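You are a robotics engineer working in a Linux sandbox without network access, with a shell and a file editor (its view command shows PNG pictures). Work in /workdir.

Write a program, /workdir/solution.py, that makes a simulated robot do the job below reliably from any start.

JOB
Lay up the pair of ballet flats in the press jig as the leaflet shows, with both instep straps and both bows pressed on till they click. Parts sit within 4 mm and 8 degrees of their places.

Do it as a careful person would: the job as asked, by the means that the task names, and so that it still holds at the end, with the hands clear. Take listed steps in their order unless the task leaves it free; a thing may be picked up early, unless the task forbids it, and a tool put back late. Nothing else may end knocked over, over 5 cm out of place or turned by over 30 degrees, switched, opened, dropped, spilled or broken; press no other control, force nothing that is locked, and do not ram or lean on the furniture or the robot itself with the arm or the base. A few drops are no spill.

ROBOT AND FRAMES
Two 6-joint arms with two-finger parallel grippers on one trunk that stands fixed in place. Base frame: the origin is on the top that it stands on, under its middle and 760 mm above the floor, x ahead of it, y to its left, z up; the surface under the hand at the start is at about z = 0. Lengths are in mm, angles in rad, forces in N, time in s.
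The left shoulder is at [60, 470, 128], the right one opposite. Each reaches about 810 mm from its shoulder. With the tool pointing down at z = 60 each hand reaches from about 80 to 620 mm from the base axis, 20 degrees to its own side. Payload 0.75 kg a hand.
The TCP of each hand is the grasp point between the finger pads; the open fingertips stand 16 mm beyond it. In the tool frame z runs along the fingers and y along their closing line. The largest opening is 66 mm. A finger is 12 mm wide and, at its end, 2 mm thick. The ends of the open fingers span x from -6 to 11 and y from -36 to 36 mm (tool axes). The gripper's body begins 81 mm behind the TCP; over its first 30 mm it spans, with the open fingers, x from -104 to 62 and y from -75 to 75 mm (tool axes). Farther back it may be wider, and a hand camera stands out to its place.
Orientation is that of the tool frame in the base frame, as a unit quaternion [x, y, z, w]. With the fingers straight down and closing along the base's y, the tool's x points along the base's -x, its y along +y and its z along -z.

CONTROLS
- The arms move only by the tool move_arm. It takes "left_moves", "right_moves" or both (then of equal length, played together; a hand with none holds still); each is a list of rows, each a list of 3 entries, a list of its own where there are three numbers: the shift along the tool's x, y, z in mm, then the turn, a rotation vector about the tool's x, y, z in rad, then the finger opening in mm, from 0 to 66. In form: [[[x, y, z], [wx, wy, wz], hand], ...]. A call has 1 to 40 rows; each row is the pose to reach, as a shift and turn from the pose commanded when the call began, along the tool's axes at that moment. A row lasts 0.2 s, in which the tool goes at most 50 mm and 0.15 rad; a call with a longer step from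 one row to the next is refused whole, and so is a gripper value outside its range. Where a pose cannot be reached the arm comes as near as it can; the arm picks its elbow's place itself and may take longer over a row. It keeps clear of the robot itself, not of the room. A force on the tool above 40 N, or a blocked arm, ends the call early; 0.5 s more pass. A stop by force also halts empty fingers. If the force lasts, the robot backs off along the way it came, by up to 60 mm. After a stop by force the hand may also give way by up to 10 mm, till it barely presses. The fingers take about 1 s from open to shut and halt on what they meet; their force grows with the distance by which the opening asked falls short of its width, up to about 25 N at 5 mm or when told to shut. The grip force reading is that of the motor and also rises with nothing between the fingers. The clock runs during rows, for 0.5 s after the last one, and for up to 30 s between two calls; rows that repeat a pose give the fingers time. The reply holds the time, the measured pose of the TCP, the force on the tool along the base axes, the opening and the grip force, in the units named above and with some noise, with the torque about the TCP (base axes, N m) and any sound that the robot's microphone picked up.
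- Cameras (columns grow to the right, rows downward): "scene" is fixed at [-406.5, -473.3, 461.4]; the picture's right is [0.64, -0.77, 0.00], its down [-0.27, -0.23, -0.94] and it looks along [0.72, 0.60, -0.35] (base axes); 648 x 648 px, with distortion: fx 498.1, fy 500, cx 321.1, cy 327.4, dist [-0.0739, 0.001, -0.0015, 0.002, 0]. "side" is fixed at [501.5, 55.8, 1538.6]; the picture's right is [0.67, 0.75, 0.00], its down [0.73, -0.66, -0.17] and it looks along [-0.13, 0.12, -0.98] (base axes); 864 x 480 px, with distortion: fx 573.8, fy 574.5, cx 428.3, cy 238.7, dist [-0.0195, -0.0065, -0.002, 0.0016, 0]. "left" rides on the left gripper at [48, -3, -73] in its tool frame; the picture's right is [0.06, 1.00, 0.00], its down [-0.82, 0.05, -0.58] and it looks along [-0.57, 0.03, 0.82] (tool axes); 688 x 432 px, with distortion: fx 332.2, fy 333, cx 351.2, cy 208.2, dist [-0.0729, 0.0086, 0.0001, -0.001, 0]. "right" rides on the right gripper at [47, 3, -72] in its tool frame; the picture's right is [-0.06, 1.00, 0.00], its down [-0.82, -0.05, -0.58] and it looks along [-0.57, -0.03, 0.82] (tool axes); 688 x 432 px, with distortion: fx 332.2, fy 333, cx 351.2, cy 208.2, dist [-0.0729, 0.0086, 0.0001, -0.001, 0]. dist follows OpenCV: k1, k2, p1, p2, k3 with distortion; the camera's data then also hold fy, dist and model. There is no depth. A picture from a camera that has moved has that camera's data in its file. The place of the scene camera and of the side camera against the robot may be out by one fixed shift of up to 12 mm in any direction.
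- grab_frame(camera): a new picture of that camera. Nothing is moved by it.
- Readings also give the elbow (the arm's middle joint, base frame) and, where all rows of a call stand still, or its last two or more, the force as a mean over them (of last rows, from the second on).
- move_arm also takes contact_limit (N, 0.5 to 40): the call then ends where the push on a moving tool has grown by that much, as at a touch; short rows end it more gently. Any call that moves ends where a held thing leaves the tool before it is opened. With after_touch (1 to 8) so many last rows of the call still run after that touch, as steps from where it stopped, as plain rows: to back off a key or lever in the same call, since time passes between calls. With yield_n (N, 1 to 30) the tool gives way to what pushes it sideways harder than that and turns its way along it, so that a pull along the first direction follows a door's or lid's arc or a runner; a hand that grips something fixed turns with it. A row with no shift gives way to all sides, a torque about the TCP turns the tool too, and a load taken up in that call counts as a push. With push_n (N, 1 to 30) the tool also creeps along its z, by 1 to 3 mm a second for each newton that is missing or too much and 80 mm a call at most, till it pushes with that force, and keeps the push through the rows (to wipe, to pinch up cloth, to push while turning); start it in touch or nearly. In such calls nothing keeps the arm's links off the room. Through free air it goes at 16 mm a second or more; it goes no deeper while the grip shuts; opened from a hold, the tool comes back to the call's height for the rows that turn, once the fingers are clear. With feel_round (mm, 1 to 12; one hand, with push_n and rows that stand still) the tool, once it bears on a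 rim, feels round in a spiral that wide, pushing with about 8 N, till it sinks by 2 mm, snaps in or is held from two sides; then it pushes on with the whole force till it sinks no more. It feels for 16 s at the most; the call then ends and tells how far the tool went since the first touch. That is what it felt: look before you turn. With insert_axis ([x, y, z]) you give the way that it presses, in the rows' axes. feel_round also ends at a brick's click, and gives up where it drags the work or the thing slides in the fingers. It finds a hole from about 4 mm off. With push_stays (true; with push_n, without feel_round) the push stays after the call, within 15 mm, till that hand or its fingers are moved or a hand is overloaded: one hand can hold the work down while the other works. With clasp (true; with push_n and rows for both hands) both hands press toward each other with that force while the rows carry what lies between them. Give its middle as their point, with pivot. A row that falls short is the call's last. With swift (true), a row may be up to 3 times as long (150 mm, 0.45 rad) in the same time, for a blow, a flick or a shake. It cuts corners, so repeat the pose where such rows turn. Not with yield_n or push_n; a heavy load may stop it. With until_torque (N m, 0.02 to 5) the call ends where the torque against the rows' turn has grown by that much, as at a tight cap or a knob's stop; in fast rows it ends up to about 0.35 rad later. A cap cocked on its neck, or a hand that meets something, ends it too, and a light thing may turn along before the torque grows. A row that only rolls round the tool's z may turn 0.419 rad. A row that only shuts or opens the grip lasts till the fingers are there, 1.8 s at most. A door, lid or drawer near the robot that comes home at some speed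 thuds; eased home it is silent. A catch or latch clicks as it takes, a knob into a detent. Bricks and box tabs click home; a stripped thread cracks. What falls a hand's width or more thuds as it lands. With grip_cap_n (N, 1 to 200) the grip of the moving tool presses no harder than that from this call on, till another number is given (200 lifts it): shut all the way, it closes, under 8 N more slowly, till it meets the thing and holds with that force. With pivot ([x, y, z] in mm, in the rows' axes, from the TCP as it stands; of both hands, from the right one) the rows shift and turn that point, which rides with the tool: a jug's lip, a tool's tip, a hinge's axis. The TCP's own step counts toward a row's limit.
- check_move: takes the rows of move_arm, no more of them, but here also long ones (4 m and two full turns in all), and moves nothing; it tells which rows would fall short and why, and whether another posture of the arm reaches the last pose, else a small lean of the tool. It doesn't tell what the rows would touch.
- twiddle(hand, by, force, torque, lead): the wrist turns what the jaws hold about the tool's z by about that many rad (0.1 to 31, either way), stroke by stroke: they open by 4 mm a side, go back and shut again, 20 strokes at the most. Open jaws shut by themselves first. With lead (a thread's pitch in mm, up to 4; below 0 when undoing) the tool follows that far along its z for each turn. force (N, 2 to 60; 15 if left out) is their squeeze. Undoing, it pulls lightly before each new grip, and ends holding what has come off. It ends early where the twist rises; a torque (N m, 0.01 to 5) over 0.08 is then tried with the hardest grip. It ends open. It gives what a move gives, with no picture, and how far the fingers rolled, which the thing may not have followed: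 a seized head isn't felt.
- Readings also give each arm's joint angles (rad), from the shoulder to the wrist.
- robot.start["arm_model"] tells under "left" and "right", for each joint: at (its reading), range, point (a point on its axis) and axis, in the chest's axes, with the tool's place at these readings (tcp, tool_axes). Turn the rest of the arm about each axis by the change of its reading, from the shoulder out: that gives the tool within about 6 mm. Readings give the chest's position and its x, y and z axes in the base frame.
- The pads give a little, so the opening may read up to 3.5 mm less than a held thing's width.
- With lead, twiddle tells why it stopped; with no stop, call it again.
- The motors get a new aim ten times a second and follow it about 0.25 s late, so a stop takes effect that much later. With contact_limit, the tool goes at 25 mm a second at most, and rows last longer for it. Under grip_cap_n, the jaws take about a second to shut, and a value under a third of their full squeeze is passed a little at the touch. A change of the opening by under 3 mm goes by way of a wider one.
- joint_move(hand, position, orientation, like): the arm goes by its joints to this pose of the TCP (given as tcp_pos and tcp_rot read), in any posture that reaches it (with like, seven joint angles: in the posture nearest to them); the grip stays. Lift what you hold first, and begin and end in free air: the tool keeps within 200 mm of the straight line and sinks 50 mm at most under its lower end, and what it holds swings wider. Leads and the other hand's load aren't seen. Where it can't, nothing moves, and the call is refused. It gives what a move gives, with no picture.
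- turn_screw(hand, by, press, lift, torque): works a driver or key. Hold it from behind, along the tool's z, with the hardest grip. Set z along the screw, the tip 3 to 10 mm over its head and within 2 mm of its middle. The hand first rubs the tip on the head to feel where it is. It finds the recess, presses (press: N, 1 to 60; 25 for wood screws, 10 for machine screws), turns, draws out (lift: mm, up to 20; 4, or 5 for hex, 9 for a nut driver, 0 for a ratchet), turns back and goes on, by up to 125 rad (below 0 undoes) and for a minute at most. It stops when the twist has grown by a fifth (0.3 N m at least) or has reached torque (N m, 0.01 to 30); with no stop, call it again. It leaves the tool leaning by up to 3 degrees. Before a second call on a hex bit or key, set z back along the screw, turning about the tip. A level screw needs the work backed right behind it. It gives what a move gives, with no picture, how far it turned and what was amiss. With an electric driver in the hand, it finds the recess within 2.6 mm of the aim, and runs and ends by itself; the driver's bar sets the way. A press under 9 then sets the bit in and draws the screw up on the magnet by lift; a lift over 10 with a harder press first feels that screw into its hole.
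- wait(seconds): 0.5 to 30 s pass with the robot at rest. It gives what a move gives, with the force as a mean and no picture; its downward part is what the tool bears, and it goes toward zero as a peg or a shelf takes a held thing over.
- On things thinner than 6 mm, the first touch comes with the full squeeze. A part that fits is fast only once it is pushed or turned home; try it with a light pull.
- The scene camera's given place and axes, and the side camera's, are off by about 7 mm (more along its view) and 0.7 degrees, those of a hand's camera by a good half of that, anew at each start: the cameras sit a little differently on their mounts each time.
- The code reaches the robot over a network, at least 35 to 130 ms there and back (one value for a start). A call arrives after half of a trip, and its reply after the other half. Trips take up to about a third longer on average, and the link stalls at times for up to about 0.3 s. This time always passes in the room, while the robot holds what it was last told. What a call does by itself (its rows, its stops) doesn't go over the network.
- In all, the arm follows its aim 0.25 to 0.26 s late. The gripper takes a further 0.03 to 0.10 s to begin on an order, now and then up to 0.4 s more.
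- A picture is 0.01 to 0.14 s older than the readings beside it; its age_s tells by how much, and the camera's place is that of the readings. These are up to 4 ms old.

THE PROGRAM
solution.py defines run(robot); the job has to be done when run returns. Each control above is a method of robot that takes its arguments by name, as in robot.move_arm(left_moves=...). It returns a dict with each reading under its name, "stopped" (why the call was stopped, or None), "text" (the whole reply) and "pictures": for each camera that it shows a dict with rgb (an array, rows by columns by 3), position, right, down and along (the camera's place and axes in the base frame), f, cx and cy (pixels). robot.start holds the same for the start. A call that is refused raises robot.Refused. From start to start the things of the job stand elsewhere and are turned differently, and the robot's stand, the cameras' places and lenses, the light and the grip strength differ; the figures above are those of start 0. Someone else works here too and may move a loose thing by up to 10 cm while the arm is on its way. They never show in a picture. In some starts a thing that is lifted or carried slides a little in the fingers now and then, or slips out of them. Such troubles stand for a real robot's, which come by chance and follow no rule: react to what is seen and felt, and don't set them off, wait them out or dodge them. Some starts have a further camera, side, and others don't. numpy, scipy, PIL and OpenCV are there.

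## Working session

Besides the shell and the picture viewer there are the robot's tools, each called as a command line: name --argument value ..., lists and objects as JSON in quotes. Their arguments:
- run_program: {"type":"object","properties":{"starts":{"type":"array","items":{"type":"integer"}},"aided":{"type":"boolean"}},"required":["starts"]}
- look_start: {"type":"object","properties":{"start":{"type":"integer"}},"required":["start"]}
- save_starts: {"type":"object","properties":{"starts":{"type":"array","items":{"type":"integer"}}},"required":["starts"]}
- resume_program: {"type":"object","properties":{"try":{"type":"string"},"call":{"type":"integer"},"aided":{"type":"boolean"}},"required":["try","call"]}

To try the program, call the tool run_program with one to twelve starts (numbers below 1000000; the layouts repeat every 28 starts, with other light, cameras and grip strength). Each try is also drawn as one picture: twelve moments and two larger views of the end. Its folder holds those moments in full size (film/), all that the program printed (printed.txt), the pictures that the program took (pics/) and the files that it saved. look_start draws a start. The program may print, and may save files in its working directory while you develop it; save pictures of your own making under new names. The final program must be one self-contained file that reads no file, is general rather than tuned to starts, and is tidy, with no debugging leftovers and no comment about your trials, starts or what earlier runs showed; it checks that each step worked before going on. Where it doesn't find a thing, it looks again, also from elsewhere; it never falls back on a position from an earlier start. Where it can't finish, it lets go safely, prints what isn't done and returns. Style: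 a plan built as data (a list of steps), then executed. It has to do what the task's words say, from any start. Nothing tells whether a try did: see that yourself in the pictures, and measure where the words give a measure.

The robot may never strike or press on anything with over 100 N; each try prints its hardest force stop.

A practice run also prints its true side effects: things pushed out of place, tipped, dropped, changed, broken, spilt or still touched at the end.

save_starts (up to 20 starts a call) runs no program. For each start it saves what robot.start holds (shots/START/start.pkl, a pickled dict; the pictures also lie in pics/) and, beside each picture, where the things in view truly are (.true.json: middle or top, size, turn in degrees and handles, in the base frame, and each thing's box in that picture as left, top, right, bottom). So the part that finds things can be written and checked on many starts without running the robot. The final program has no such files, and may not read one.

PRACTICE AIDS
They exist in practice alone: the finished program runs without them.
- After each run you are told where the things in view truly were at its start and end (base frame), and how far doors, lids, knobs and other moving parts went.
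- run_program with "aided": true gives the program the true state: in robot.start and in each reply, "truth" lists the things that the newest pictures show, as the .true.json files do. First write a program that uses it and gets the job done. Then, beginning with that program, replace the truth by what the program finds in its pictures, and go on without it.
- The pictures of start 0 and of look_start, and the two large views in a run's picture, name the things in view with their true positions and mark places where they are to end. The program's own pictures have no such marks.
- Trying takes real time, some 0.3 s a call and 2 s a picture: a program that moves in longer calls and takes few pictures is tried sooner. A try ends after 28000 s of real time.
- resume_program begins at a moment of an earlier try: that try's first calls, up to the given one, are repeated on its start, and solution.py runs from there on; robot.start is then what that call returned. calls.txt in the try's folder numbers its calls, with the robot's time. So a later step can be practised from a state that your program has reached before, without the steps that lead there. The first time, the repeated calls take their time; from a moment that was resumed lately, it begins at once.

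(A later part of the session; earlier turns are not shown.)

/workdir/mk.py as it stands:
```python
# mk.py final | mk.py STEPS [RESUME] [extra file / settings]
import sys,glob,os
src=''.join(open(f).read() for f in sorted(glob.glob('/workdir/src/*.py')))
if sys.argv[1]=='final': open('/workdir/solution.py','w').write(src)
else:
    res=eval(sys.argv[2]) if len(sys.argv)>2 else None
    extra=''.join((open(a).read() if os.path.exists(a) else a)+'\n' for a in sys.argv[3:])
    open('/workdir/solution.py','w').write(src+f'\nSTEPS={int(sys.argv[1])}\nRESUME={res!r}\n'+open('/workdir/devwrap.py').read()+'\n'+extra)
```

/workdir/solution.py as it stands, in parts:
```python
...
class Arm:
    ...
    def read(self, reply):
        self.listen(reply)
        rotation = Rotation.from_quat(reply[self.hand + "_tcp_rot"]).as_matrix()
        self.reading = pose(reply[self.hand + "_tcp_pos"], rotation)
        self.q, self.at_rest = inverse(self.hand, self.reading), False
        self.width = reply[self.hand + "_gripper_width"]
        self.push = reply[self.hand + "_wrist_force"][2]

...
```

```bash
cd /workdir && cat src/h_finding.py src/z_plan.py
```

```text
# ---------------------------------------------------------------- finding things in a picture

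# For each kind: the material that betrays it, the height at which it is kept, the share of its edges that shows in a
# true fit, the turns (degrees) that its colour alone cannot tell apart, and the kinds that show the same colour.
Looks = collections.namedtuple("Looks", "material height quality turns alike")
LOOKS = {
    "insole": Looks("insole", PEDESTAL_TOP, 0.78, (0, 180), ()),
    "upper": Looks("pink", 0, 0.58, (0, 180), ()),
    "sole": Looks("sole", 0, 0.70, (0, 180), ("tray",)),
    "jig": Looks("rubber", 0, 0.62, (0, 180), ()),
    "leaflet": Looks("pink", 0, 0.65, (0,), ("upper",)),
    "tray": Looks("wood", 0, 0.65, (0,), ("sole",)),
    "heel": Looks("heel", 0, 0.78, (0, 60, 120, 180, 240, 300), ("upper",)),
    "cushion": Looks("cushion", PEDESTAL_TOP, 0.78, (0, 90), ()),
    "gel": Looks("gel", PEDESTAL_TOP, 0.70, (0, 45, 90, 135), ()),
    "shank": Looks("steel", PEDESTAL_TOP, 0.78, (0,), ("jig",)),
    "strap": Looks("pink", 0, 0.72, (0,), ("upper",)),
    "bow": Looks("gold", 0, 0.60, (0, 30, 60, 90, 120, 150), ("upper", "strap")),
}
LARGE_KINDS = ("insole", "upper", "sole", "jig", "leaflet", "tray")


def on_work_area(points):
    x, y = points[..., 0], np.abs(points[..., 1])
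    from_shoulder = np.hypot(x - shoulder("left")[0], y - shoulder("left")[1])
    return (x > -90) & (from_shoulder < 710) & (from_shoulder > 95) & (np.hypot(x, y) > 55)


@functools.lru_cache(None)
def probes_of(kind, topple=()):
    """Points that show the kind's material, and points round them that do not, each with the side it is seen from."""
    if kind == "leaflet":
        inside = on_leaflet([(u + du, v + dv) for u, v in LEAFLET_SHOES for du, dv in ((0, 0), (2, 3), (-2, -3))])
        outside = on_leaflet([(u, v) for u in (-160, -50, -10, 30, 60, 141, 170) for v in (25, 50, 75, 100)])
        return [(points, np.tile([-1.0, 0, 0.6], (len(points), 1))) for points in (inside, outside)]
    meshes = [mesh for mesh in meshes_of(kind, 1, topple) if mesh.material == LOOKS[kind].material]
    corners = np.vstack([mesh.points[mesh.faces] for mesh in meshes])
    normals = np.cross(corners[:, 1] - corners[:, 0], corners[:, 2] - corners[:, 0])
    area = np.linalg.norm(normals, axis=1) * (unit(normals)[:, 2] > -0.3)
    dice = np.random.default_rng(0)
    face = np.searchsorted(np.cumsum(area), (np.arange(60) + 0.5) / 60 * area.sum())
    inside = (dice.dirichlet(np.ones(3), 60)[..., None] * corners[face]).sum(1), unit(normals[face])
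    plan = np.zeros((300, 300), np.uint8)
    for triangle in corners:
        cv2.fillConvexPoly(plan, np.int32(triangle[:, :2].round() + 150), 1)
    margin = int(np.clip(np.sqrt(plan.sum()) / 10, 3, 7))
    plan = cv2.dilate(plan, cv2.getStructuringElement(cv2.MORPH_ELLIPSE, (2 * margin + 1,) * 2))
    border = np.vstack(cv2.findContours(plan, cv2.RETR_EXTERNAL, cv2.CHAIN_APPROX_NONE)[0])[:, 0] - 150.0
    border = border[np.linspace(0, len(border), 36, endpoint=False).astype(int)]
    points = corners.reshape(-1, 3)
    distance = np.linalg.norm(border[:, None] - points[:, :2], axis=2)
    nearby = distance < distance.min(1, keepdims=True) + 5
    outward = ring(unit(grown(border, -1) - border), 0)
    outside = np.vstack([ring(border, np.where(nearby, points[:, 2], np.inf).min(1)),
                         ring(border, np.where(nearby, points[:, 2], 0).max(1))])
    return inside, (outside, np.vstack([outward, -outward]) + [0, 0, 0.2])


def colour_scores(picture, layer, camera, probes, places, height):
    """For places (x, y, turn): how much more a thing's material shows on it than round it."""
    c, s, zero = np.cos(places[:, 2]), np.sin(places[:, 2]), np.zeros(len(places))
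    turns = np.stack([c, -s, zero, s, c, zero, zero, zero, zero + 1], 1).reshape(-1, 3, 3)
    offsets = ring(places[:, :2], height) - camera[:3, 3]
    to_camera = np.float32(turns.transpose(0, 2, 1) @ camera[:3, :3])
    eyes = np.float32(-(offsets[:, None] @ turns))
    means, shares = [], []
    for points, normals in probes:
        rays = np.float32(points) - eyes
        facing = (rays * np.float32(normals)).sum(2) < 0
        value, shown = np.moveaxis(picture.sample(layer, rays @ to_camera), 2, 0) * facing
        means.append(value.sum(1) / (shown.sum(1) + 1))
        shares.append(shown.sum(1) / (facing.sum(1) + 1e-6))
    return (means[0] - means[1]) * np.minimum(np.minimum(*shares) / 0.75, 1) ** 0.7


def colour_layer(sight, kind, astray):
    """For each pixel how much it looks like this kind and like nothing known, and whether it tells anything."""
    looks, picture = LOOKS[kind], sight.picture
    known = np.zeros(picture.clear.shape, bool)
    for thing in sorted(sight.things, key=lambda thing: thing.pose[2, 3]):
        if thing.kind in (kind, "leaflet") + looks.alike:
            known[sight.cover(thing, looks.material if astray else None)] = True
        elif astray and thing.kind in HANDED:
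            known[sight.cover(thing)] = False
    return np.float32(np.dstack([picture.layer(looks.material) * ~known, picture.clear & ~(known & astray)]))


def colour_places(sight, kind, within, astray=False, topple=()):
    """Poses at which the colours of the picture would fit a thing of this kind, each with its score."""
    picture, camera, dice = sight.picture, sight.camera, sight.dice
    layer, probes, found = colour_layer(sight, kind, astray), probes_of(kind, topple), []
    count, labels, boxes, _ = cv2.connectedComponentsWithStats(np.uint8(layer[..., 0] > 0.5))
    anchors = probes[0][0]
    breadth = np.ptp(anchors[:, :2], axis=0)
    for label in 1 + np.argsort(-boxes[1:, cv2.CC_STAT_AREA])[:12]:
        if boxes[label, cv2.CC_STAT_AREA] < 8:
            break
        pixels = np.argwhere(labels == label)[:, ::-1]
        some = pixels[dice.integers(len(pixels), size=600)]
        resting_share = 20 if topple and kind in HANDED else 75
        height = np.percentile(sight.heights(some[:60]), resting_share) + 2 if astray else LOOKS[kind].height
        rays = picture.rays(some) @ camera[:3, :3].T
        anchor, turn = anchors[dice.integers(len(anchors), size=600)], dice.uniform(-np.pi, np.pi, 600)
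        depth = (height + anchor[:, 2] - camera[2, 3]) / np.minimum(rays[:, 2], -1e-3)
        if kind != "leaflet" and len(pixels) * (np.median(depth) / picture.focal) ** 2 < 0.06 * breadth.prod():
            continue
        spot = (camera[:3, 3] + rays * depth[:, None]) @ [1, 1j, 0] - anchor @ [1, 1j, 0] * np.exp(1j * turn)
        places = np.c_[spot.real, spot.imag, turn]
        places = places[within(places)]
        if len(places) < 20:
            continue
        jitter = np.array([0.12 * breadth.min() + 1] * 2 + [0.15])
        for _ in range(4):
            scores = colour_scores(picture, layer, camera, probes, places, height)
            best = np.argsort(-scores)[:16]
            top, score = places[best], scores[best[0]]
            if score < 0.15:
                break
            places, jitter = np.vstack([top, np.repeat(top, 14, 0) + dice.normal(size=(224, 3)) * jitter]), 0.55 * jitter
        if score > (0.25 if astray else 0.35):
            found.append((score, flat(top[0, 0], top[0, 1], height, top[0, 2])))
    return found


def take_in_all(sights, thing, doubt):
    """Adds a thing, fits it in each of the sights and notes how well it shows in these."""
    sights[0].world.add(sights[0].hand, sights[0].q, thing, doubt)
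    thing.quality, scores, weights = 0.0, [], []
    for sight in sights:
        fit = sight.fit(thing)
        if fit.quality > 0.4 and fit.surprise < 30:
            sight.take_in(thing, fit)
        elif not scores:
            return
        scores.append((fit.quality, fit.weakest) if fit.surprise < 30 else (0, 0))
        weights.append(fit.count)
    if sum(weights) > (60 if thing.kind in LARGE_KINDS else 14):
        thing.quality, thing.weakest = np.average(scores, 0, weights)


def tried_out(sights, thing, doubt):
    """A thing as it would be fitted in these sights, with the quality of that, while the world stays as it is."""
    with sights[0].world.supposing():
        take_in_all(sights, thing, doubt)
    return thing


def best_sights(sights, first, thing):
    others = (sight for sight in sights if sight is not first and sight.share_shown(thing) > 0.45)
    return [first] + sorted(others, key=lambda sight: -sight.size_shown(thing))[:2]


def best_variant(sights, kind, T, doubt, sides=(1, -1), topple=()):
    """Of the ways in which a thing of this kind could lie at T, the one that fits best."""
    variants = [Thing(kind, side, T @ flat(0, 0, 0, np.radians(turn)), topple)
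                for side in (sides if kind in HANDED else (1,)) for turn in LOOKS[kind].turns]
    return max((tried_out(sights, thing, doubt) for thing in variants), key=lambda thing: thing.quality)


def level_doubt(kind):
    return spread(8, 0.4, 0.004, 0.08) if kind in LARGE_KINDS else spread(4, 0.4, 0.004, 0.22)


def discover(sights, kind, within=on_work_area):
    """Adds the things of this kind that the sights show and the world does not know yet; returns them."""
    places = sorted((entry + (sight,) for sight in sights for entry in colour_places(sight, kind, within)),
                    key=lambda entry: -entry[0])
    tried, new, apart = [], [], 45 if kind in LARGE_KINDS else 22
    for _, T, sight in places[:14]:
        known = [thing.pose for thing in sight.things if thing.kind == kind and not thing.holder]
        if any(gap(T, other) < apart for other in known) or sum(gap(T, other) < 15 for other in tried) > 2:
            continue
        tried.append(T)
        chosen = best_sights(sights, sight, Thing(kind, 1, T))
        thing = best_variant(chosen, kind, T, level_doubt(kind))
        if thing.quality > LOOKS[kind].quality:
            thing.pose = flat(*thing.pose[:2, 3], T[2, 3], heading(thing.pose))
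            take_in_all(chosen, thing, level_doubt(kind))
            new.append(thing)
            if kind in ("jig", "leaflet"):
                break
    return new


def credibility(stray, things):
    """A stray's quality, less what speaks against it: a side with no edge, or that it does not rest on anything."""
    points = carry(stray.pose, stray.points * [0.9, 0.9, 1])
    points = np.vstack([points, (points + stray.middle) / 2])
    clearance = (points[:, 2] - ground(things, points)).min()
    return min(stray.quality, stray.weakest + 0.15) - np.clip(0.03 * abs(clearance) - 0.1, 0, 0.2)


def strays(sights, kind, side, within):
    """Ways in which a part may lie that has fallen or been moved, toppled or on other things; the likeliest first."""
    found, doubt = [], np.maximum(level_doubt(kind), spread(0, 7, 0.14 if kind in LARGE_KINDS else 0.2, 0))
    most = 3 if kind in LARGE_KINDS else 6
    for topple in ((), *SOUGHT.get(kind, ())):
        for sight in sights:
            for _, T in sorted(colour_places(sight, kind, within, True, topple), key=lambda entry: -entry[0])[:most]:
                stray = best_variant(best_sights(sights, sight, Thing(kind, 1, T)), kind, T, doubt, (side,), topple)
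                stray.quality = credibility(stray, sight.things)
                if all(np.linalg.norm(stray.middle - other.middle) > 9 for other in sight.world.all_of(kind)):
                    found.append(stray)
    return sorted(found, key=lambda thing: -thing.quality + 0.04 * (kind in HANDED and thing.topple == UPSIDE_DOWN))


def adopt(sights, stray):
    """Adds a stray part to the world; as lying level on what is under it, if that fits about as well."""
    world, sights = sights[0].world, sorted(sights, key=lambda sight: -sight.size_shown(stray))
    part = stray.on_nearest_face()
    height = np.percentile(ground(world.things, carry(part.pose, part.points)), 97)
    level = Thing(part.kind, part.side, flat(*part.pose[:2, 3], height, heading(part.pose)), part.topple)
    doubt = np.maximum(level_doubt(part.kind), spread(0, 1.5, 0.06, 0))
    if credibility(tried_out(sights, level, level_doubt(part.kind)), world.things) > stray.quality - 0.04:
        part.pose, doubt = flat(*level.pose[:2, 3], height, heading(level.pose)), level_doubt(part.kind)
    part.handled = part.strayed = True
    take_in_all(sights, part, doubt)


def find_tray(sights, insole):
    """The tray lies under the insole, with the small parts on the shoe's outer side."""
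    x, y = INSOLE_ON_TRAY
    tray = Thing("tray", 1, insole.pose @ flat(-x, -y * insole.side, -PEDESTAL_TOP, np.pi * (insole.side < 0)))
    chosen = sorted(sights, key=lambda sight: -sight.size_shown(tray))[:3]
    take_in_all(chosen, tray, spread(3, 0.4, 0.004, 0.02))
    if tray.quality < LOOKS["tray"].quality:
        sights[0].world.forget(tray)


def over(things, margin=0.0):
    """A test of whether points lie, in plan, within the bounds of any of these things."""
    def test(points):
        hits = np.zeros(len(points), bool)
        for thing in things:
            local = carry(inv(thing.pose), ring(points[:, :2], 0))[:, :2]
            hits |= ((local > thing.points[:, :2].min(0) - margin) & (local < thing.points[:, :2].max(0) + margin)).all(1)
        return hits
    return test


def survey_alone(sights):
    """Works out one arm's errors from the large parts, then finds these anew with the errors known."""
    world, hand = sights[0].world, sights[0].hand

    def near(points):
        return on_work_area(points) & (np.linalg.norm(points[:, :2] - shoulder(hand)[:2], axis=1) < 760)

    for sight in sights:
        sight.follow_all()
        for kind in ("insole", "upper", "sole"):
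            for thing in discover([sight], kind, near):
                thing.finder = hand
    world.start_anew(hand)
    for kind in ("insole", "upper", "sole", "jig"):
        for thing in discover(sights, kind, near):
            thing.finder = hand


def join_surveys(world):
    """Makes one thing of each that both arms have found, which ties the arms' frames together."""
    left, right = ([thing for thing in world.things if thing.finder == hand] for hand in HANDS)
    pairs = [(a, b) for a in left for b in right if (a.kind, a.side) == (b.kind, b.side) and gap(a.pose, b.pose) < 100]
    for pair in sorted(pairs, key=lambda pair: LOOKS[pair[0].kind].quality - min(thing.quality for thing in pair)):
        worse, better = sorted(pair, key=lambda thing: thing.quality)
        if worse in world.things and better in world.things:
            world.tie(worse, better, np.eye(4), spread(1, 1, 0.01, 0.01))
            world.forget(worse)
    for thing in sorted(world.things, key=lambda thing: thing.quality):
        thing.finder = None
        if any(other is not thing and other.kind == thing.kind and gap(other.pose, thing.pose) < 35 for other in world.things):
            world.forget(thing)


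def agreement(sights):
    """From 0 to 1: how well the large parts, as they are known, fit in all of these sights."""
    fits = [sight.fit(thing) for sight in sights for thing in sight.things if thing.kind in HANDED and sight.share_shown(thing) > 0.4]
    return sum(fit.quality * fit.count for fit in fits) / (sum(fit.count for fit in fits) + 50)


def take_stock(sights):
    world = sights[0].world
    for hand in HANDS:
        survey_alone([sight for sight in sights if sight.hand == hand])
    join_surveys(world)
    discover(sights, "insole")
    for insole in world.all_of("insole"):
        find_tray(sights, insole)
    trays = world.all_of("tray")
    for sole in world.all_of("sole"):
        if over(trays)(sole.pose[None, :3, 3]):
            world.forget(sole)
    for kind in ("upper", "sole", "leaflet"):
        discover(sights, kind)
    for sight in sights:
        sight.follow_all()
    for kind in ("heel", "strap", "bow", "cushion", "gel", "shank"):
        discover(sights, kind, over(trays) if LOOKS[kind].height else on_work_area)


# ---------------------------------------------------------------- the plan

LEAFLET_ORDER = ("heel", "sole", "shank", "cushion", "insole", "gel", "upper", "strap", "bow")
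PLAN = ([Step("survey"), Step("locate", "jig"), Step("locate", "leaflet")]
        + [Step("lay", kind, side) for kind in LEAFLET_ORDER for side in (1, -1)]
        + [Step("check", kind, side) for side in (-1, 1) for kind in ("upper", "strap", "bow")])
MOST_TRIES = 12


def told(step):
    return " ".join(filter(None, (step.action, {1: "left", -1: "right"}.get(step.side), step.kind)))


def carry_out(worker, plan):
    """Works through the steps, each with more slack for every new try, and returns those that are not done."""
    todo, tries = list(plan), collections.Counter()
    while todo and tries[todo[0]] < MOST_TRIES:
        step = todo[0]
        try:
            todo[:1] = getattr(worker, step.action)(step, slack=0.2 * tries[step])
        except Exception as mishap:
            print(f"{told(step)}: {mishap}")
            worker.recover()
            tries[step] += 3 * isinstance(mishap, NotFound)
        tries[step] += 1
    return todo


def run(robot):
    worker = Worker(robot)
    left = carry_out(worker, PLAN) + carry_out(worker, [Step("withdraw")])
    print("Not done: " + "; ".join(map(told, left)) if left else "Both shoes are laid up.")
```

```bash
cd /workdir && cat src/c_parts.py src/k_grips.py
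```

```text
# ---------------------------------------------------------------- the things of the job
# Each in its own frame: x towards the toe, y to the left, z up from its underside; handed ones for the left foot.

LAST = [(94.7, -7.4), (93.5, 2.5), (85.0, 14.1), (70.7, 23.3), (55.4, 28.7), (38.3, 31.3), (19.8, 29.9), (-5.5, 25.5),
        (-39.5, 22.9), (-69.2, 22.2), (-88.4, 15.9), (-94.9, 0.0), (-88.4, -15.8), (-68.7, -21.8), (-39.7, -20.4),
        (-15.9, -19.8), (5.8, -23.4), (25.6, -29.1), (45.3, -32.1), (63.5, -29.7), (79.1, -24.6), (90.7, -16.1)]
UPPER_BULGE = [(94.4, -7.4, 21.0), (92.4, 2.0, 21.9), (83.6, 12.5, 23.4), (69.4, 20.7, 24.7), (54.6, 25.6, 25.8),
               (38.0, 28.7, 26.3), (20.1, 27.4, 25.4), (-4.9, 23.3, 24.1), (-39.9, 21.4, 24.5), (-69.8, 21.6, 26.7),
               (-86.2, 17.4, 28.2), (-95.4, 0.0, 28.5), (-86.4, -17.3, 28.0), (-69.9, -21.5, 26.0), (-40.0, -20.2, 23.3),
               (-14.9, -20.1, 22.3), (5.2, -23.7, 22.6), (25.2, -29.0, 23.1), (46.1, -31.7, 23.0), (63.4, -29.2, 22.5),
               (79.1, -24.3, 21.7), (90.7, -15.9, 20.9)]
TOPLINE = [(38.6, -1.0, 28.6), (37.7, 3.9, 28.5), (34.2, 10.0, 28.0), (27.9, 14.9, 27.4), (20.2, 17.7, 27.2),
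           (10.0, 19.6, 27.6), (-4.0, 20.0, 28.9), (-19.9, 19.3, 30.8), (-44.8, 18.9, 34.6), (-70.7, 18.8, 40.0),
           (-86.7, 15.3, 43.0), (-95.0, -0.2, 44.0), (-86.6, -15.1, 43.2), (-70.9, -19.1, 39.5), (-45.2, -18.2, 34.2),
           (-25.2, -17.1, 31.2), (-8.1, -17.8, 29.5), (5.8, -18.7, 29.5), (17.8, -18.8, 28.8), (27.6, -16.3, 28.7),
           (34.0, -11.8, 28.5), (37.9, -5.8, 28.5)]
LEAFLET_LEAN = 0.53
LEAFLET_SHOES = [(-128, 48), (-108, 78), (-118, 68), (-94, 37), (-74, 68), (-84, 57), (85, 73), (116, 73), (44, 160), (69, 152)]
INSOLE_ON_TRAY = np.array([-5.0, -37.0])
NEST = np.array([-3.4, 52.0])
PLATE_TOP, RIM_TOP, PAD_TOP, TRAY_TOP, PEDESTAL_TOP = 9.9, 14.7, 17.2, 5.1, 15.0
POCKET_FLOOR, SOLE_FLOOR, SOLE_TOP, INSOLE_TOP, LEDGE_TOP, STUD_TOP = 3.0, 6.4, 13.3, 2.4, 18.7, 31.5
HEEL_X, SHANK_X, CUSHION_X, GEL_X = -73.4, -18.9, 41.2, -67.5
LEDGES, STUD = (-11.9, 1.6), (51.1, -2.3)


def jig_meshes():
    meshes = [slab(rounded(226.5, 198.0, 1, -1.9, steps=2), 0, PLATE_TOP, "plate", 0.4)]
    for y in (NEST[1], -NEST[1]):
        inner = d_shape(51.6, 47.8, 4.1, HEEL_X, y)
        rim = outset(inner, ((4.3, PLATE_TOP), (4.2, RIM_TOP), (1.3, RIM_TOP), (0, PLATE_TOP)))
        meshes += [slab(rounded(123.6, 55.1, 1.5, 25.4, y, 2), PLATE_TOP, PAD_TOP, "rubber", 0.4),
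                   loft(rim, "rubber", caps=(False, False))]
    return meshes


def tray_meshes():
    pedestals = ((19, 16, -75.5, 43), (28, 22, -13.5, 43), (36, 8, 59, 43), (8, 32, -55, -37), (8, 32, 42, -37))
    return [slab(rounded(189.6, 134.6, 0.5, steps=2), 0, TRAY_TOP, "wood")] + [
        slab(rounded(length, width, 0.2, x, y, 2), TRAY_TOP, PEDESTAL_TOP - 0.2, "wood", marks=False)
        for length, width, x, y in pedestals]


def sole_meshes():
    last, inside = smooth(LAST), 0.3
    wall = outset(last, ((3.3, 0), (3.3, 2), (3.6, SOLE_TOP - 1), (2.9, SOLE_TOP), (2.4, SOLE_TOP), (inside, SOLE_FLOOR)))
    pockets = [circle(3.7, -78.9, steps=8), circle(3.7, -60.9, steps=8), rounded(55.9, 13.5, 1.4, SHANK_X, -0.2, 2),
               rounded(44.1, 36.0, 3.7, CUSHION_X, -0.4)]
    return [loft(wall, "sole", caps=(True, False)), pierced(grown(last, inside), SOLE_FLOOR, pockets, "sole")] + [
        loft(outset(outline, ((-0.2, POCKET_FLOOR), (0, SOLE_FLOOR))), "pocket", caps=(True, False)) for outline in pockets]


def insole_meshes():
    return [slab(smooth(LAST), 0, INSOLE_TOP, "insole"), patch(rounded(30.8, 24.8, 4.4, GEL_X), INSOLE_TOP, "window")]


def upper_meshes():
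    last, bulge, top = smooth(LAST), smooth(UPPER_BULGE), smooth(TOPLINE)
    foot, hem = outset(last, ((-0.2, 0), (-2.0, 0)))
    skin = [(1 - s) ** 2 * foot + 2 * s * (1 - s) * bulge + s * s * top for s in np.linspace(0, 1, 6)]
    tube = [(0.9 * np.cos(a), top[:, 2] + 1.5 * np.sin(a)) for a in np.linspace(-0.5, 1.5, 7) * np.pi]
    pin = outset(circle(2.0, *STUD), ((0, STUD_TOP), (0, STUD_TOP + 2.1), (-1, STUD_TOP + 3.2)))
    return [loft(skin, "pink", caps=(False, False), back="lining"), loft([hem, foot], "lining", caps=(False, False)),
            loft(outset(top[:, :2], tube), "piping", caps=(False, False)), loft(pin, "gold"),
            slab(circle(5.4, *STUD, 16), 28.9, STUD_TOP, "gold", 0.4)] + [
        slab(rounded(13.5, 7, 0.5, LEDGES[0], LEDGES[1] + y * 24.9, 2), 15.6, LEDGE_TOP, "gold", 0.2) for y in (1, -1)]


def strap_meshes():
    half = np.array([(27.2, 0), (27.3, 5.0), (27.4, 10.4), (26.8, 14.6), (24.9, 18.9), (21.8, 22.5), (17.3, 25.6), (12.1, 27.9),
                     (6.1, 29.2)])
    outer = np.vstack([half, [(0, 29.7)], half[::-1] * [-1, 1]])
    inner = outer + 2.5 * unit(np.gradient(outer, axis=0))[:, ::-1] * [-1, 1]
    x = 5.9
    cuts = np.array([[[x, *i], [x, *o], [-x, *o], [-x, *i]] for o, i in zip(outer, inner)])
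    return [loft(cuts, "pink", closed=False), loft(cuts[:, [3, 0]], "insole", (False, False), closed=False, marks=False)]


def bow_meshes():
    half = np.array([(3.0, 5.1), (8.8, 15.1), (7.8, 17.8)])
    plan = np.vstack([half, [(0, 18.8)], half[::-1] * [-1, 1]])
    wing = loft(outset(plan, ((-1.1, 0), (0, 1.3), (0, 7.0), (-1.9, 9.2))), "ribbon")
    knot = outset(circle(5.3, steps=16), ((-0.5, 0), (0, 1), (0, 7.6), (-1.0, 8.9), (-1.9, 9.8)))
    return [wing, mirrored(wing), loft(knot, "gold")]


def on_leaflet(points):
    """Points of the sheet, given to the right of its middle and up from its foot, in the easel's frame."""
    right, up = np.asarray(points, float).T
    return np.c_[up * np.sin(LEAFLET_LEAN), -right, up * np.cos(LEAFLET_LEAN)]


def leaflet_meshes():
    def sheet(corners, material, forward):
        return Mesh(on_leaflet(corners) - [forward, 0, 0], [(0, 1, 2), (0, 2, 3)], material)

    return [sheet([(-210, 6), (210, 6), (210, 303), (-210, 303)], "paper", 0),
            sheet([(70.5, 18), (130.5, 18), (130.5, 86), (70.5, 86)], "print", 0.1),
            sheet([(-150, 41), (-87, 19), (-52, 73), (-115, 93)], "print", 0.1)]


BUILDERS = {
    "jig": jig_meshes,
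    "leaflet": leaflet_meshes,
    "tray": tray_meshes,
    "heel": lambda: [slab(d_shape(49.9, 46.0, 3.3), 0, 7.4, "heel", 0.3)],
    "sole": sole_meshes,
    "shank": lambda: [slab(rounded(54.0, 11.4, 0.5, steps=2), 0, 1.2, "steel")],
    "cushion": lambda: [slab(rounded(41.5, 33.7, 3.6, steps=4), 0, 3.8, "cushion", 0.6)],
    "insole": insole_meshes,
    "gel": lambda: [slab(rounded(29.0, 23.1, 5.0, steps=4), 0, 5.6, "gel", 0.8)],
    "upper": upper_meshes,
    "strap": strap_meshes,
    "bow": bow_meshes,
}
HANDED = ("sole", "insole", "upper")
SAME_TURNED_ROUND = ("shank", "cushion", "gel", "strap", "bow")
# Turns (degrees about x and y) that bring a part onto the other faces on which it may lie after a fall; and the turns
# that are tried when it is sought, which include leaning and leave out what looks the same.
ON_SIDE, ON_END, UPSIDE_DOWN = ((90, 0), (-90, 0)), ((0, 90), (0, -90)), (0, 180)
FACES = {"sole": (*ON_SIDE, UPSIDE_DOWN), "insole": (UPSIDE_DOWN,), "upper": (*ON_SIDE, UPSIDE_DOWN),
         "strap": (*ON_END, UPSIDE_DOWN), "bow": (*ON_END, UPSIDE_DOWN)}
SOUGHT = {kind: ((33, 0), (-33, 0), (62, 0), (-62, 0), *FACES[kind]) for kind in HANDED}
SOUGHT.update(strap=(ON_END[0], UPSIDE_DOWN), bow=(ON_END[0],), heel=((48, 0), (-48, 0), (0, 48), (0, -48)))
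SOUGHT.update(dict.fromkeys(("shank", "cushion", "gel"), ((50, 0), (0, 50))))


def resting(points, turn):
    """The pose that gives these points such a turn, and then sets them on the ground over the origin."""
    R = Rotation.from_rotvec([*turn, 0], degrees=True).as_matrix()
    turned = points @ R.T
    return pose(-np.r_[(turned.min(0) + turned.max(0))[:2] / 2, turned[:, 2].min()], R)


def lie_of(kind, side, topple):
    """A part's own frame within the level frame that it is given when it has toppled."""
    return resting(points_of(kind, side), topple) if topple else np.eye(4)


@functools.lru_cache(None)
def meshes_of(kind, side=1, topple=()):
    if topple:
        T = lie_of(kind, side, topple)
        return [Mesh(carry(T, mesh.points), mesh.faces, mesh.material, mesh.back, mesh.marks) for mesh in meshes_of(kind, side)]
    return BUILDERS[kind]() if side > 0 else [mirrored(mesh) for mesh in meshes_of(kind)]


@functools.lru_cache(None)
def points_of(kind, side=1, topple=()):
    return np.vstack([mesh.points for mesh in meshes_of(kind, side, topple)])


# ---------------------------------------------------------------- where parts go and how they are held

# For each kind: what it lies on, its place there for the left shoe, and the height below which no fingertip can go.
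Seat = collections.namedtuple("Seat", "base x y z stop")
SEATS = {
    "heel": Seat("jig", HEEL_X, NEST[1], 10.0, 15.5),
    "sole": Seat("jig", *NEST, 18.0, 18.0),
    "shank": Seat("sole", SHANK_X, -0.2, 3.2, 7.0),
    "cushion": Seat("sole", CUSHION_X, -0.4, 3.2, 7.0),
    "insole": Seat("sole", 0, 0, 7.0, 13.2),
    "gel": Seat("insole", GEL_X, 0, 0, 2.7),
    "upper": Seat("sole", 0, 0, 9.7, 14.0),
    "strap": Seat("upper", *LEDGES, LEDGE_TOP, 10.0),
    "bow": Seat("upper", *STUD, STUD_TOP, 22.0),
}
COVERS = {"sole": ("heel",), "insole": ("shank", "cushion"), "upper": ("sole", "insole", "gel")}
SNAPPING = ("strap", "bow")

# Where the fingertips go on a left part, how high they may be at most, the turn of their closing line from the part's
# y, the width that they meet, and by how much they open beyond it. The first grip of each kind is for laying it in; the
# others only serve to fetch it.
Grip = collections.namedtuple("Grip", "x y z top turn width gape", defaults=(12,))
GRIPS = {
    "heel": [Grip(7, 0, 1.8, 5.5, 0, 45.6), Grip(0, 0, 1.0, 5.5, np.pi / 2, 49.6)],
    "sole": [Grip(-25, 1.8, 2.6, 5.5, 0.03, 50.4), Grip(-62, 0, 2.6, 5.5, 0, 51.0), Grip(72, -2.2, 2.6, 5.5, -0.06, 59.0)],
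    "shank": [Grip(0, 0, -1.5, 1, 0, 11.4), Grip(0, 0, -2, 1, np.pi / 2, 54)],
    "cushion": [Grip(0, 0, -1.6, 2.5, 0, 33.6), Grip(0, 0, -2, 2.5, np.pi / 2, 41.9)],
    "insole": [Grip(-25, 1.8, -2.2, 1.5, 0.03, 43.1), Grip(-62, 0, -2.2, 1.5, 0, 44.3), Grip(66, -1.8, -2.2, 1.5, -0.05, 56.5)],
    "gel": [Grip(0, 0, 0.3, 4, 0, 23.1), Grip(0, 0, 0, 4, np.pi / 2, 28.9)],
    "upper": [Grip(-34, 1.3, 10.0, 22, 0.02, 42.2), Grip(-62, 0, 10.0, 28, 0, 44.3), Grip(66, -1.8, 2.0, 6, -0.05, 56.0)],
    "strap": [Grip(0, 0, 4.0, 12, 0, 54.8), Grip(0, 0, 22, 27, np.pi / 2, 11.8)],
    "bow": [Grip(0, 0, 1.5, 6, 0, 36.3), Grip(0, 0, 1.0, 6, np.pi / 2, 10.6)],
}
# A part that has toppled about its y is turned up about the line between the fingers, which lies this high in it.
AXLE_HEIGHT = {"sole": 6.5, "insole": 1.2, "upper": 10.0, "strap": 6.0, "bow": 4.4}
TILTS = np.radians([0, 8, -8, 16, -16, 26, -26])
FETCHING_TILTS = np.radians([0, 8, -8, 16, -16, 26, -26, 36, -36, 50, -42])
Hold = collections.namedtuple("Hold", "cost arm grip tool")


def place_of(kind, side):
    """Where a part belongs, in the frame of what it lies on."""
    seat = SEATS[kind]
    return flat(seat.x, seat.y * side, seat.z)


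def toppled_grip(thing, grip):
    """What becomes of a grip when the part has toppled; one on its side is held by the wall that is uppermost."""
    if thing.topple in ON_SIDE:
        wall = thing.points[np.abs(thing.points[:, 0] - grip.x) < 8]
        _, y, z = wall[wall[:, 2] > wall[:, 2].max() - 10].T
        return Grip(grip.x, thing.side * (y.min() + y.max()) / 2, z.max() - 10, z.max() - 6, 0, np.ptp(y), 16)
    x, y, z = carry(lie_of(thing.kind, thing.side, thing.topple), (grip.x, grip.y * thing.side, AXLE_HEIGHT[thing.kind]))
    return grip._replace(x=x, y=y * thing.side, z=z - 4.2, top=z, turn=-grip.turn)


def grips_of(thing):
    grips = GRIPS[thing.kind]
    return [toppled_grip(thing, grip) for grip in grips if grip.turn < 1] if thing.topple else grips


def tool_on_part(thing, grip, flip, tilt):
    """The tool's pose in the part's frame."""
    return down(grip.x, grip.y * thing.side, grip.z + 5 * abs(np.sin(tilt)), grip.turn * thing.side + flip, tilt) @ pose(-FINGERTIP)


def neighbours(world, thing, T):
    return [other for other in world.things if other is not thing and not other.holder and gap(other.pose, T) < 330]


def free_grip(world, thing, grip, tool):
    """A grip and its tool, moved up as far as what lies under the fingertips makes needful; narrower, if that is a ledge."""
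    T = thing.pose @ tool
    tips = [(x, y * (grip.width / 2 + out), 0) for out in (1.5, 4, 7.5) for x in (-4, 0, 4) for y in (1, -1)]
    tips = carry(T @ pose(FINGERTIP), tips)
    lifts = np.maximum(ground(neighbours(world, thing, T), tips) + 0.2 - tips[:, 2], 0).reshape(3, -1).max(1)
    grip = grip._replace(z=grip.z + lifts.max() * thing.pose[2, 2], gape=6.5 if lifts[2] < lifts[1] - 1 else grip.gape)
    return grip, inv(thing.pose) @ raised(T, lifts.max())


def holds_of(arms, thing, grips, tilts):
    """The ways in which the arms could take hold of a thing where it lies, the cheapest first."""
    holds = []
    for wanted, flip, tilt in itertools.product(grips, (0, np.pi), tilts):
        grip, tool = free_grip(arms[0].world, thing, wanted, tool_on_part(thing, wanted, flip, tilt))
        cost = 3 * (abs(tilt) + np.pi - lean(thing.pose @ tool)) + 5 * max(grip.z - grip.top, 0)
        cost += min(grip.z - wanted.z, 3) ** 2 / 4 + 4 * (abs(grip.x) > 40) + 4 * thing.failed_grips.count((grip.x, grip.turn))
        holds += [Hold(cost + pose_cost(arm, thing, thing.pose @ tool, grip.width + grip.gape), arm, grip, tool) for arm in arms]
    return sorted((hold for hold in holds if hold.cost < np.inf), key=lambda hold: hold.cost)


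def pose_cost(arm, thing, T, opening, among_things=True):
    """How awkward a pose of the tool is: near the end of the arm's range, or close to other things."""
    world, hand = arm.world, arm.hand
    q, above = world.joints(hand, T), world.joints(hand, raised(T, 40))
    if not (arm.allows(q, 0.03) and arm.allows(above, 0.03)) or room_among([], placed(T, BODY_BALLS)) < 2:
        return np.inf
    fingers = finger_balls(min(opening, WIDE_OPEN))
    room = min(room_for_arm(world, hand, posture, fingers) for posture in (q, above))
    if room < 4:
        return np.inf
    cost = (max(30 - room, 0) / 12) ** 2 + max(1.1 - q[2], 0) ** 2 * 6 + max(q[2] - 2.5, 0) * 2
    cost += max(abs(q[3]) - 1.2, 0) * 3 + max(0.7 - q[4], 0) * 6
    if among_things:
        near = neighbours(world, thing, T)
        cost += 1.5 * clash(near, placed(T, fingers[fingers[:, 2] < 10])) + 20 * clash(near, placed(T, BODY_BALLS + [0, 0, 0, 3]))
    return cost


def ways_to_lie(thing, hold):
    """How a held thing can be set down on a target, each with a cost; a toppled one as far turned up as can be."""
    if not thing.topple:
        return [(0, flat(0, 0, 0, turn)) for turn in ((0, np.pi) if thing.kind in SAME_TURNED_ROUND else (0,))]
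    whole, ways = abs(sum(thing.topple)), []
    most_short = whole * 0.42 if thing.kind in HANDED else whole - 75
    for short, way in itertools.product(np.arange(0, most_short, 4), (1, -1)[:whole // 90]):
        lie = resting(thing.points, way * (short / whole - 1) * np.array(thing.topple))
        if room_among([], placed(lie @ hold.tool, BODY_BALLS)) > 2.5:
            ways.append((short / 3, lie))
    return ways[:12:4] or [(whole / 3 + 5, np.eye(4))]


def come_to_rest(thing):
    """The thing as it will lie once it has rolled onto its nearest face."""
    part = thing.on_nearest_face()
    return Thing(part.kind, part.side, flat(*thing.middle[:2], 0, heading(part.pose)), part.topple)


def best_transfer(holds, thing, target, among_things=False):
    """The cheapest of these holds for bringing a thing to a target, and how the thing then lies on that."""
    options = []
    for hold in holds:
        for extra, lie in ways_to_lie(thing, hold):
            T = lie @ hold.tool
            cost = hold.cost + extra + pose_cost(hold.arm, thing, target @ T, hold.grip.width + hold.grip.gape, among_things)
            if cost < np.inf:
                options.append((hold._replace(cost=cost + 0.8 * (T[0, 0] > 0)), lie))
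    return min(options, key=lambda option: option[0].cost, default=None)


def misfit(thing, T, target):
    """For a thing at T: how far its corners lie from their places in plan, and how high above them."""
    corners = load_balls(thing, T) - load_balls(thing, target)
    return np.linalg.norm(corners[:, :2], axis=1).max(), corners[:, 2].max()


def free_spots(arms, thing):
    """Poses on the bench that these arms reach and where a thing has room, each with a cost; the cheapest first."""
    world, (x, y, yaw) = arms[0].world, np.mgrid[70:451:20, -600:601:20, -2:2.1:2 / 3].reshape(3, -1)
    half = max(thing.size[0] / 2 - 35, 0)
    line = (x + 1j * y + np.exp(1j * yaw) * np.linspace(-half, half, 5)[:, None]).ravel()
    points = np.c_[line.real, line.imag, np.full(len(line), 5.0)]
    distances = [thing_distance(other, points) for other in world.things if other is not thing]
    distances += [np.linalg.norm(points[:, :2] - around[:2], axis=1) - 70 for around in world.lost.values()]
    distances += [cell_distance(world, points)] + [base_distance(hand, points) - 20 for hand in HANDS]
    room = np.min(distances, axis=0).reshape(5, -1).min(0)
    reach = np.array([np.hypot(x - shoulder(arm.hand)[0], y - shoulder(arm.hand)[1]) for arm in arms])
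    cost = np.maximum(90 - room, 0) / 10 + reach.max(0) / 100 + 0.1 * np.abs(yaw)
    fitting = np.flatnonzero((room > 44) & (reach.min(0) > 220) & (reach.max(0) < 570))
    return [(cost[k], flat(x[k], y[k], 0, yaw[k])) for k in fitting[np.argsort(cost[fitting])]]


def best_relay(holds, thing, layers):
    """One of these holds, and a pose on a free spot to which it brings a thing so that one of the layers reaches it."""
    options = []
    for arm in {hold.arm.hand: hold.arm for hold in holds}.values():
        own = sorted((hold for hold in holds if hold.arm is arm), key=lambda hold: hold.cost + ways_to_lie(thing, hold)[0][0])[:6]
        spots = free_spots([arm] if arm in layers or thing.topple else [arm, layers[0]], thing)
        for cost, spot in spots[:20] + spots[20::len(spots) // 20 + 1]:
            choice = best_transfer(own, thing, spot, True)
            if choice:
                options.append((cost + choice[0].cost, choice[0], spot @ choice[1]))
    return min(options, key=lambda option: option[0], default=(np.inf, None, None))[1:]
```

```bash
cd /workdir && cp -r src old/src11 && python3 mk.py final && python3 -c "import ast;ast.parse(open('solution.py').read())" && wc solution.py
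```

```text
  2320  13883 114924 solution.py
```

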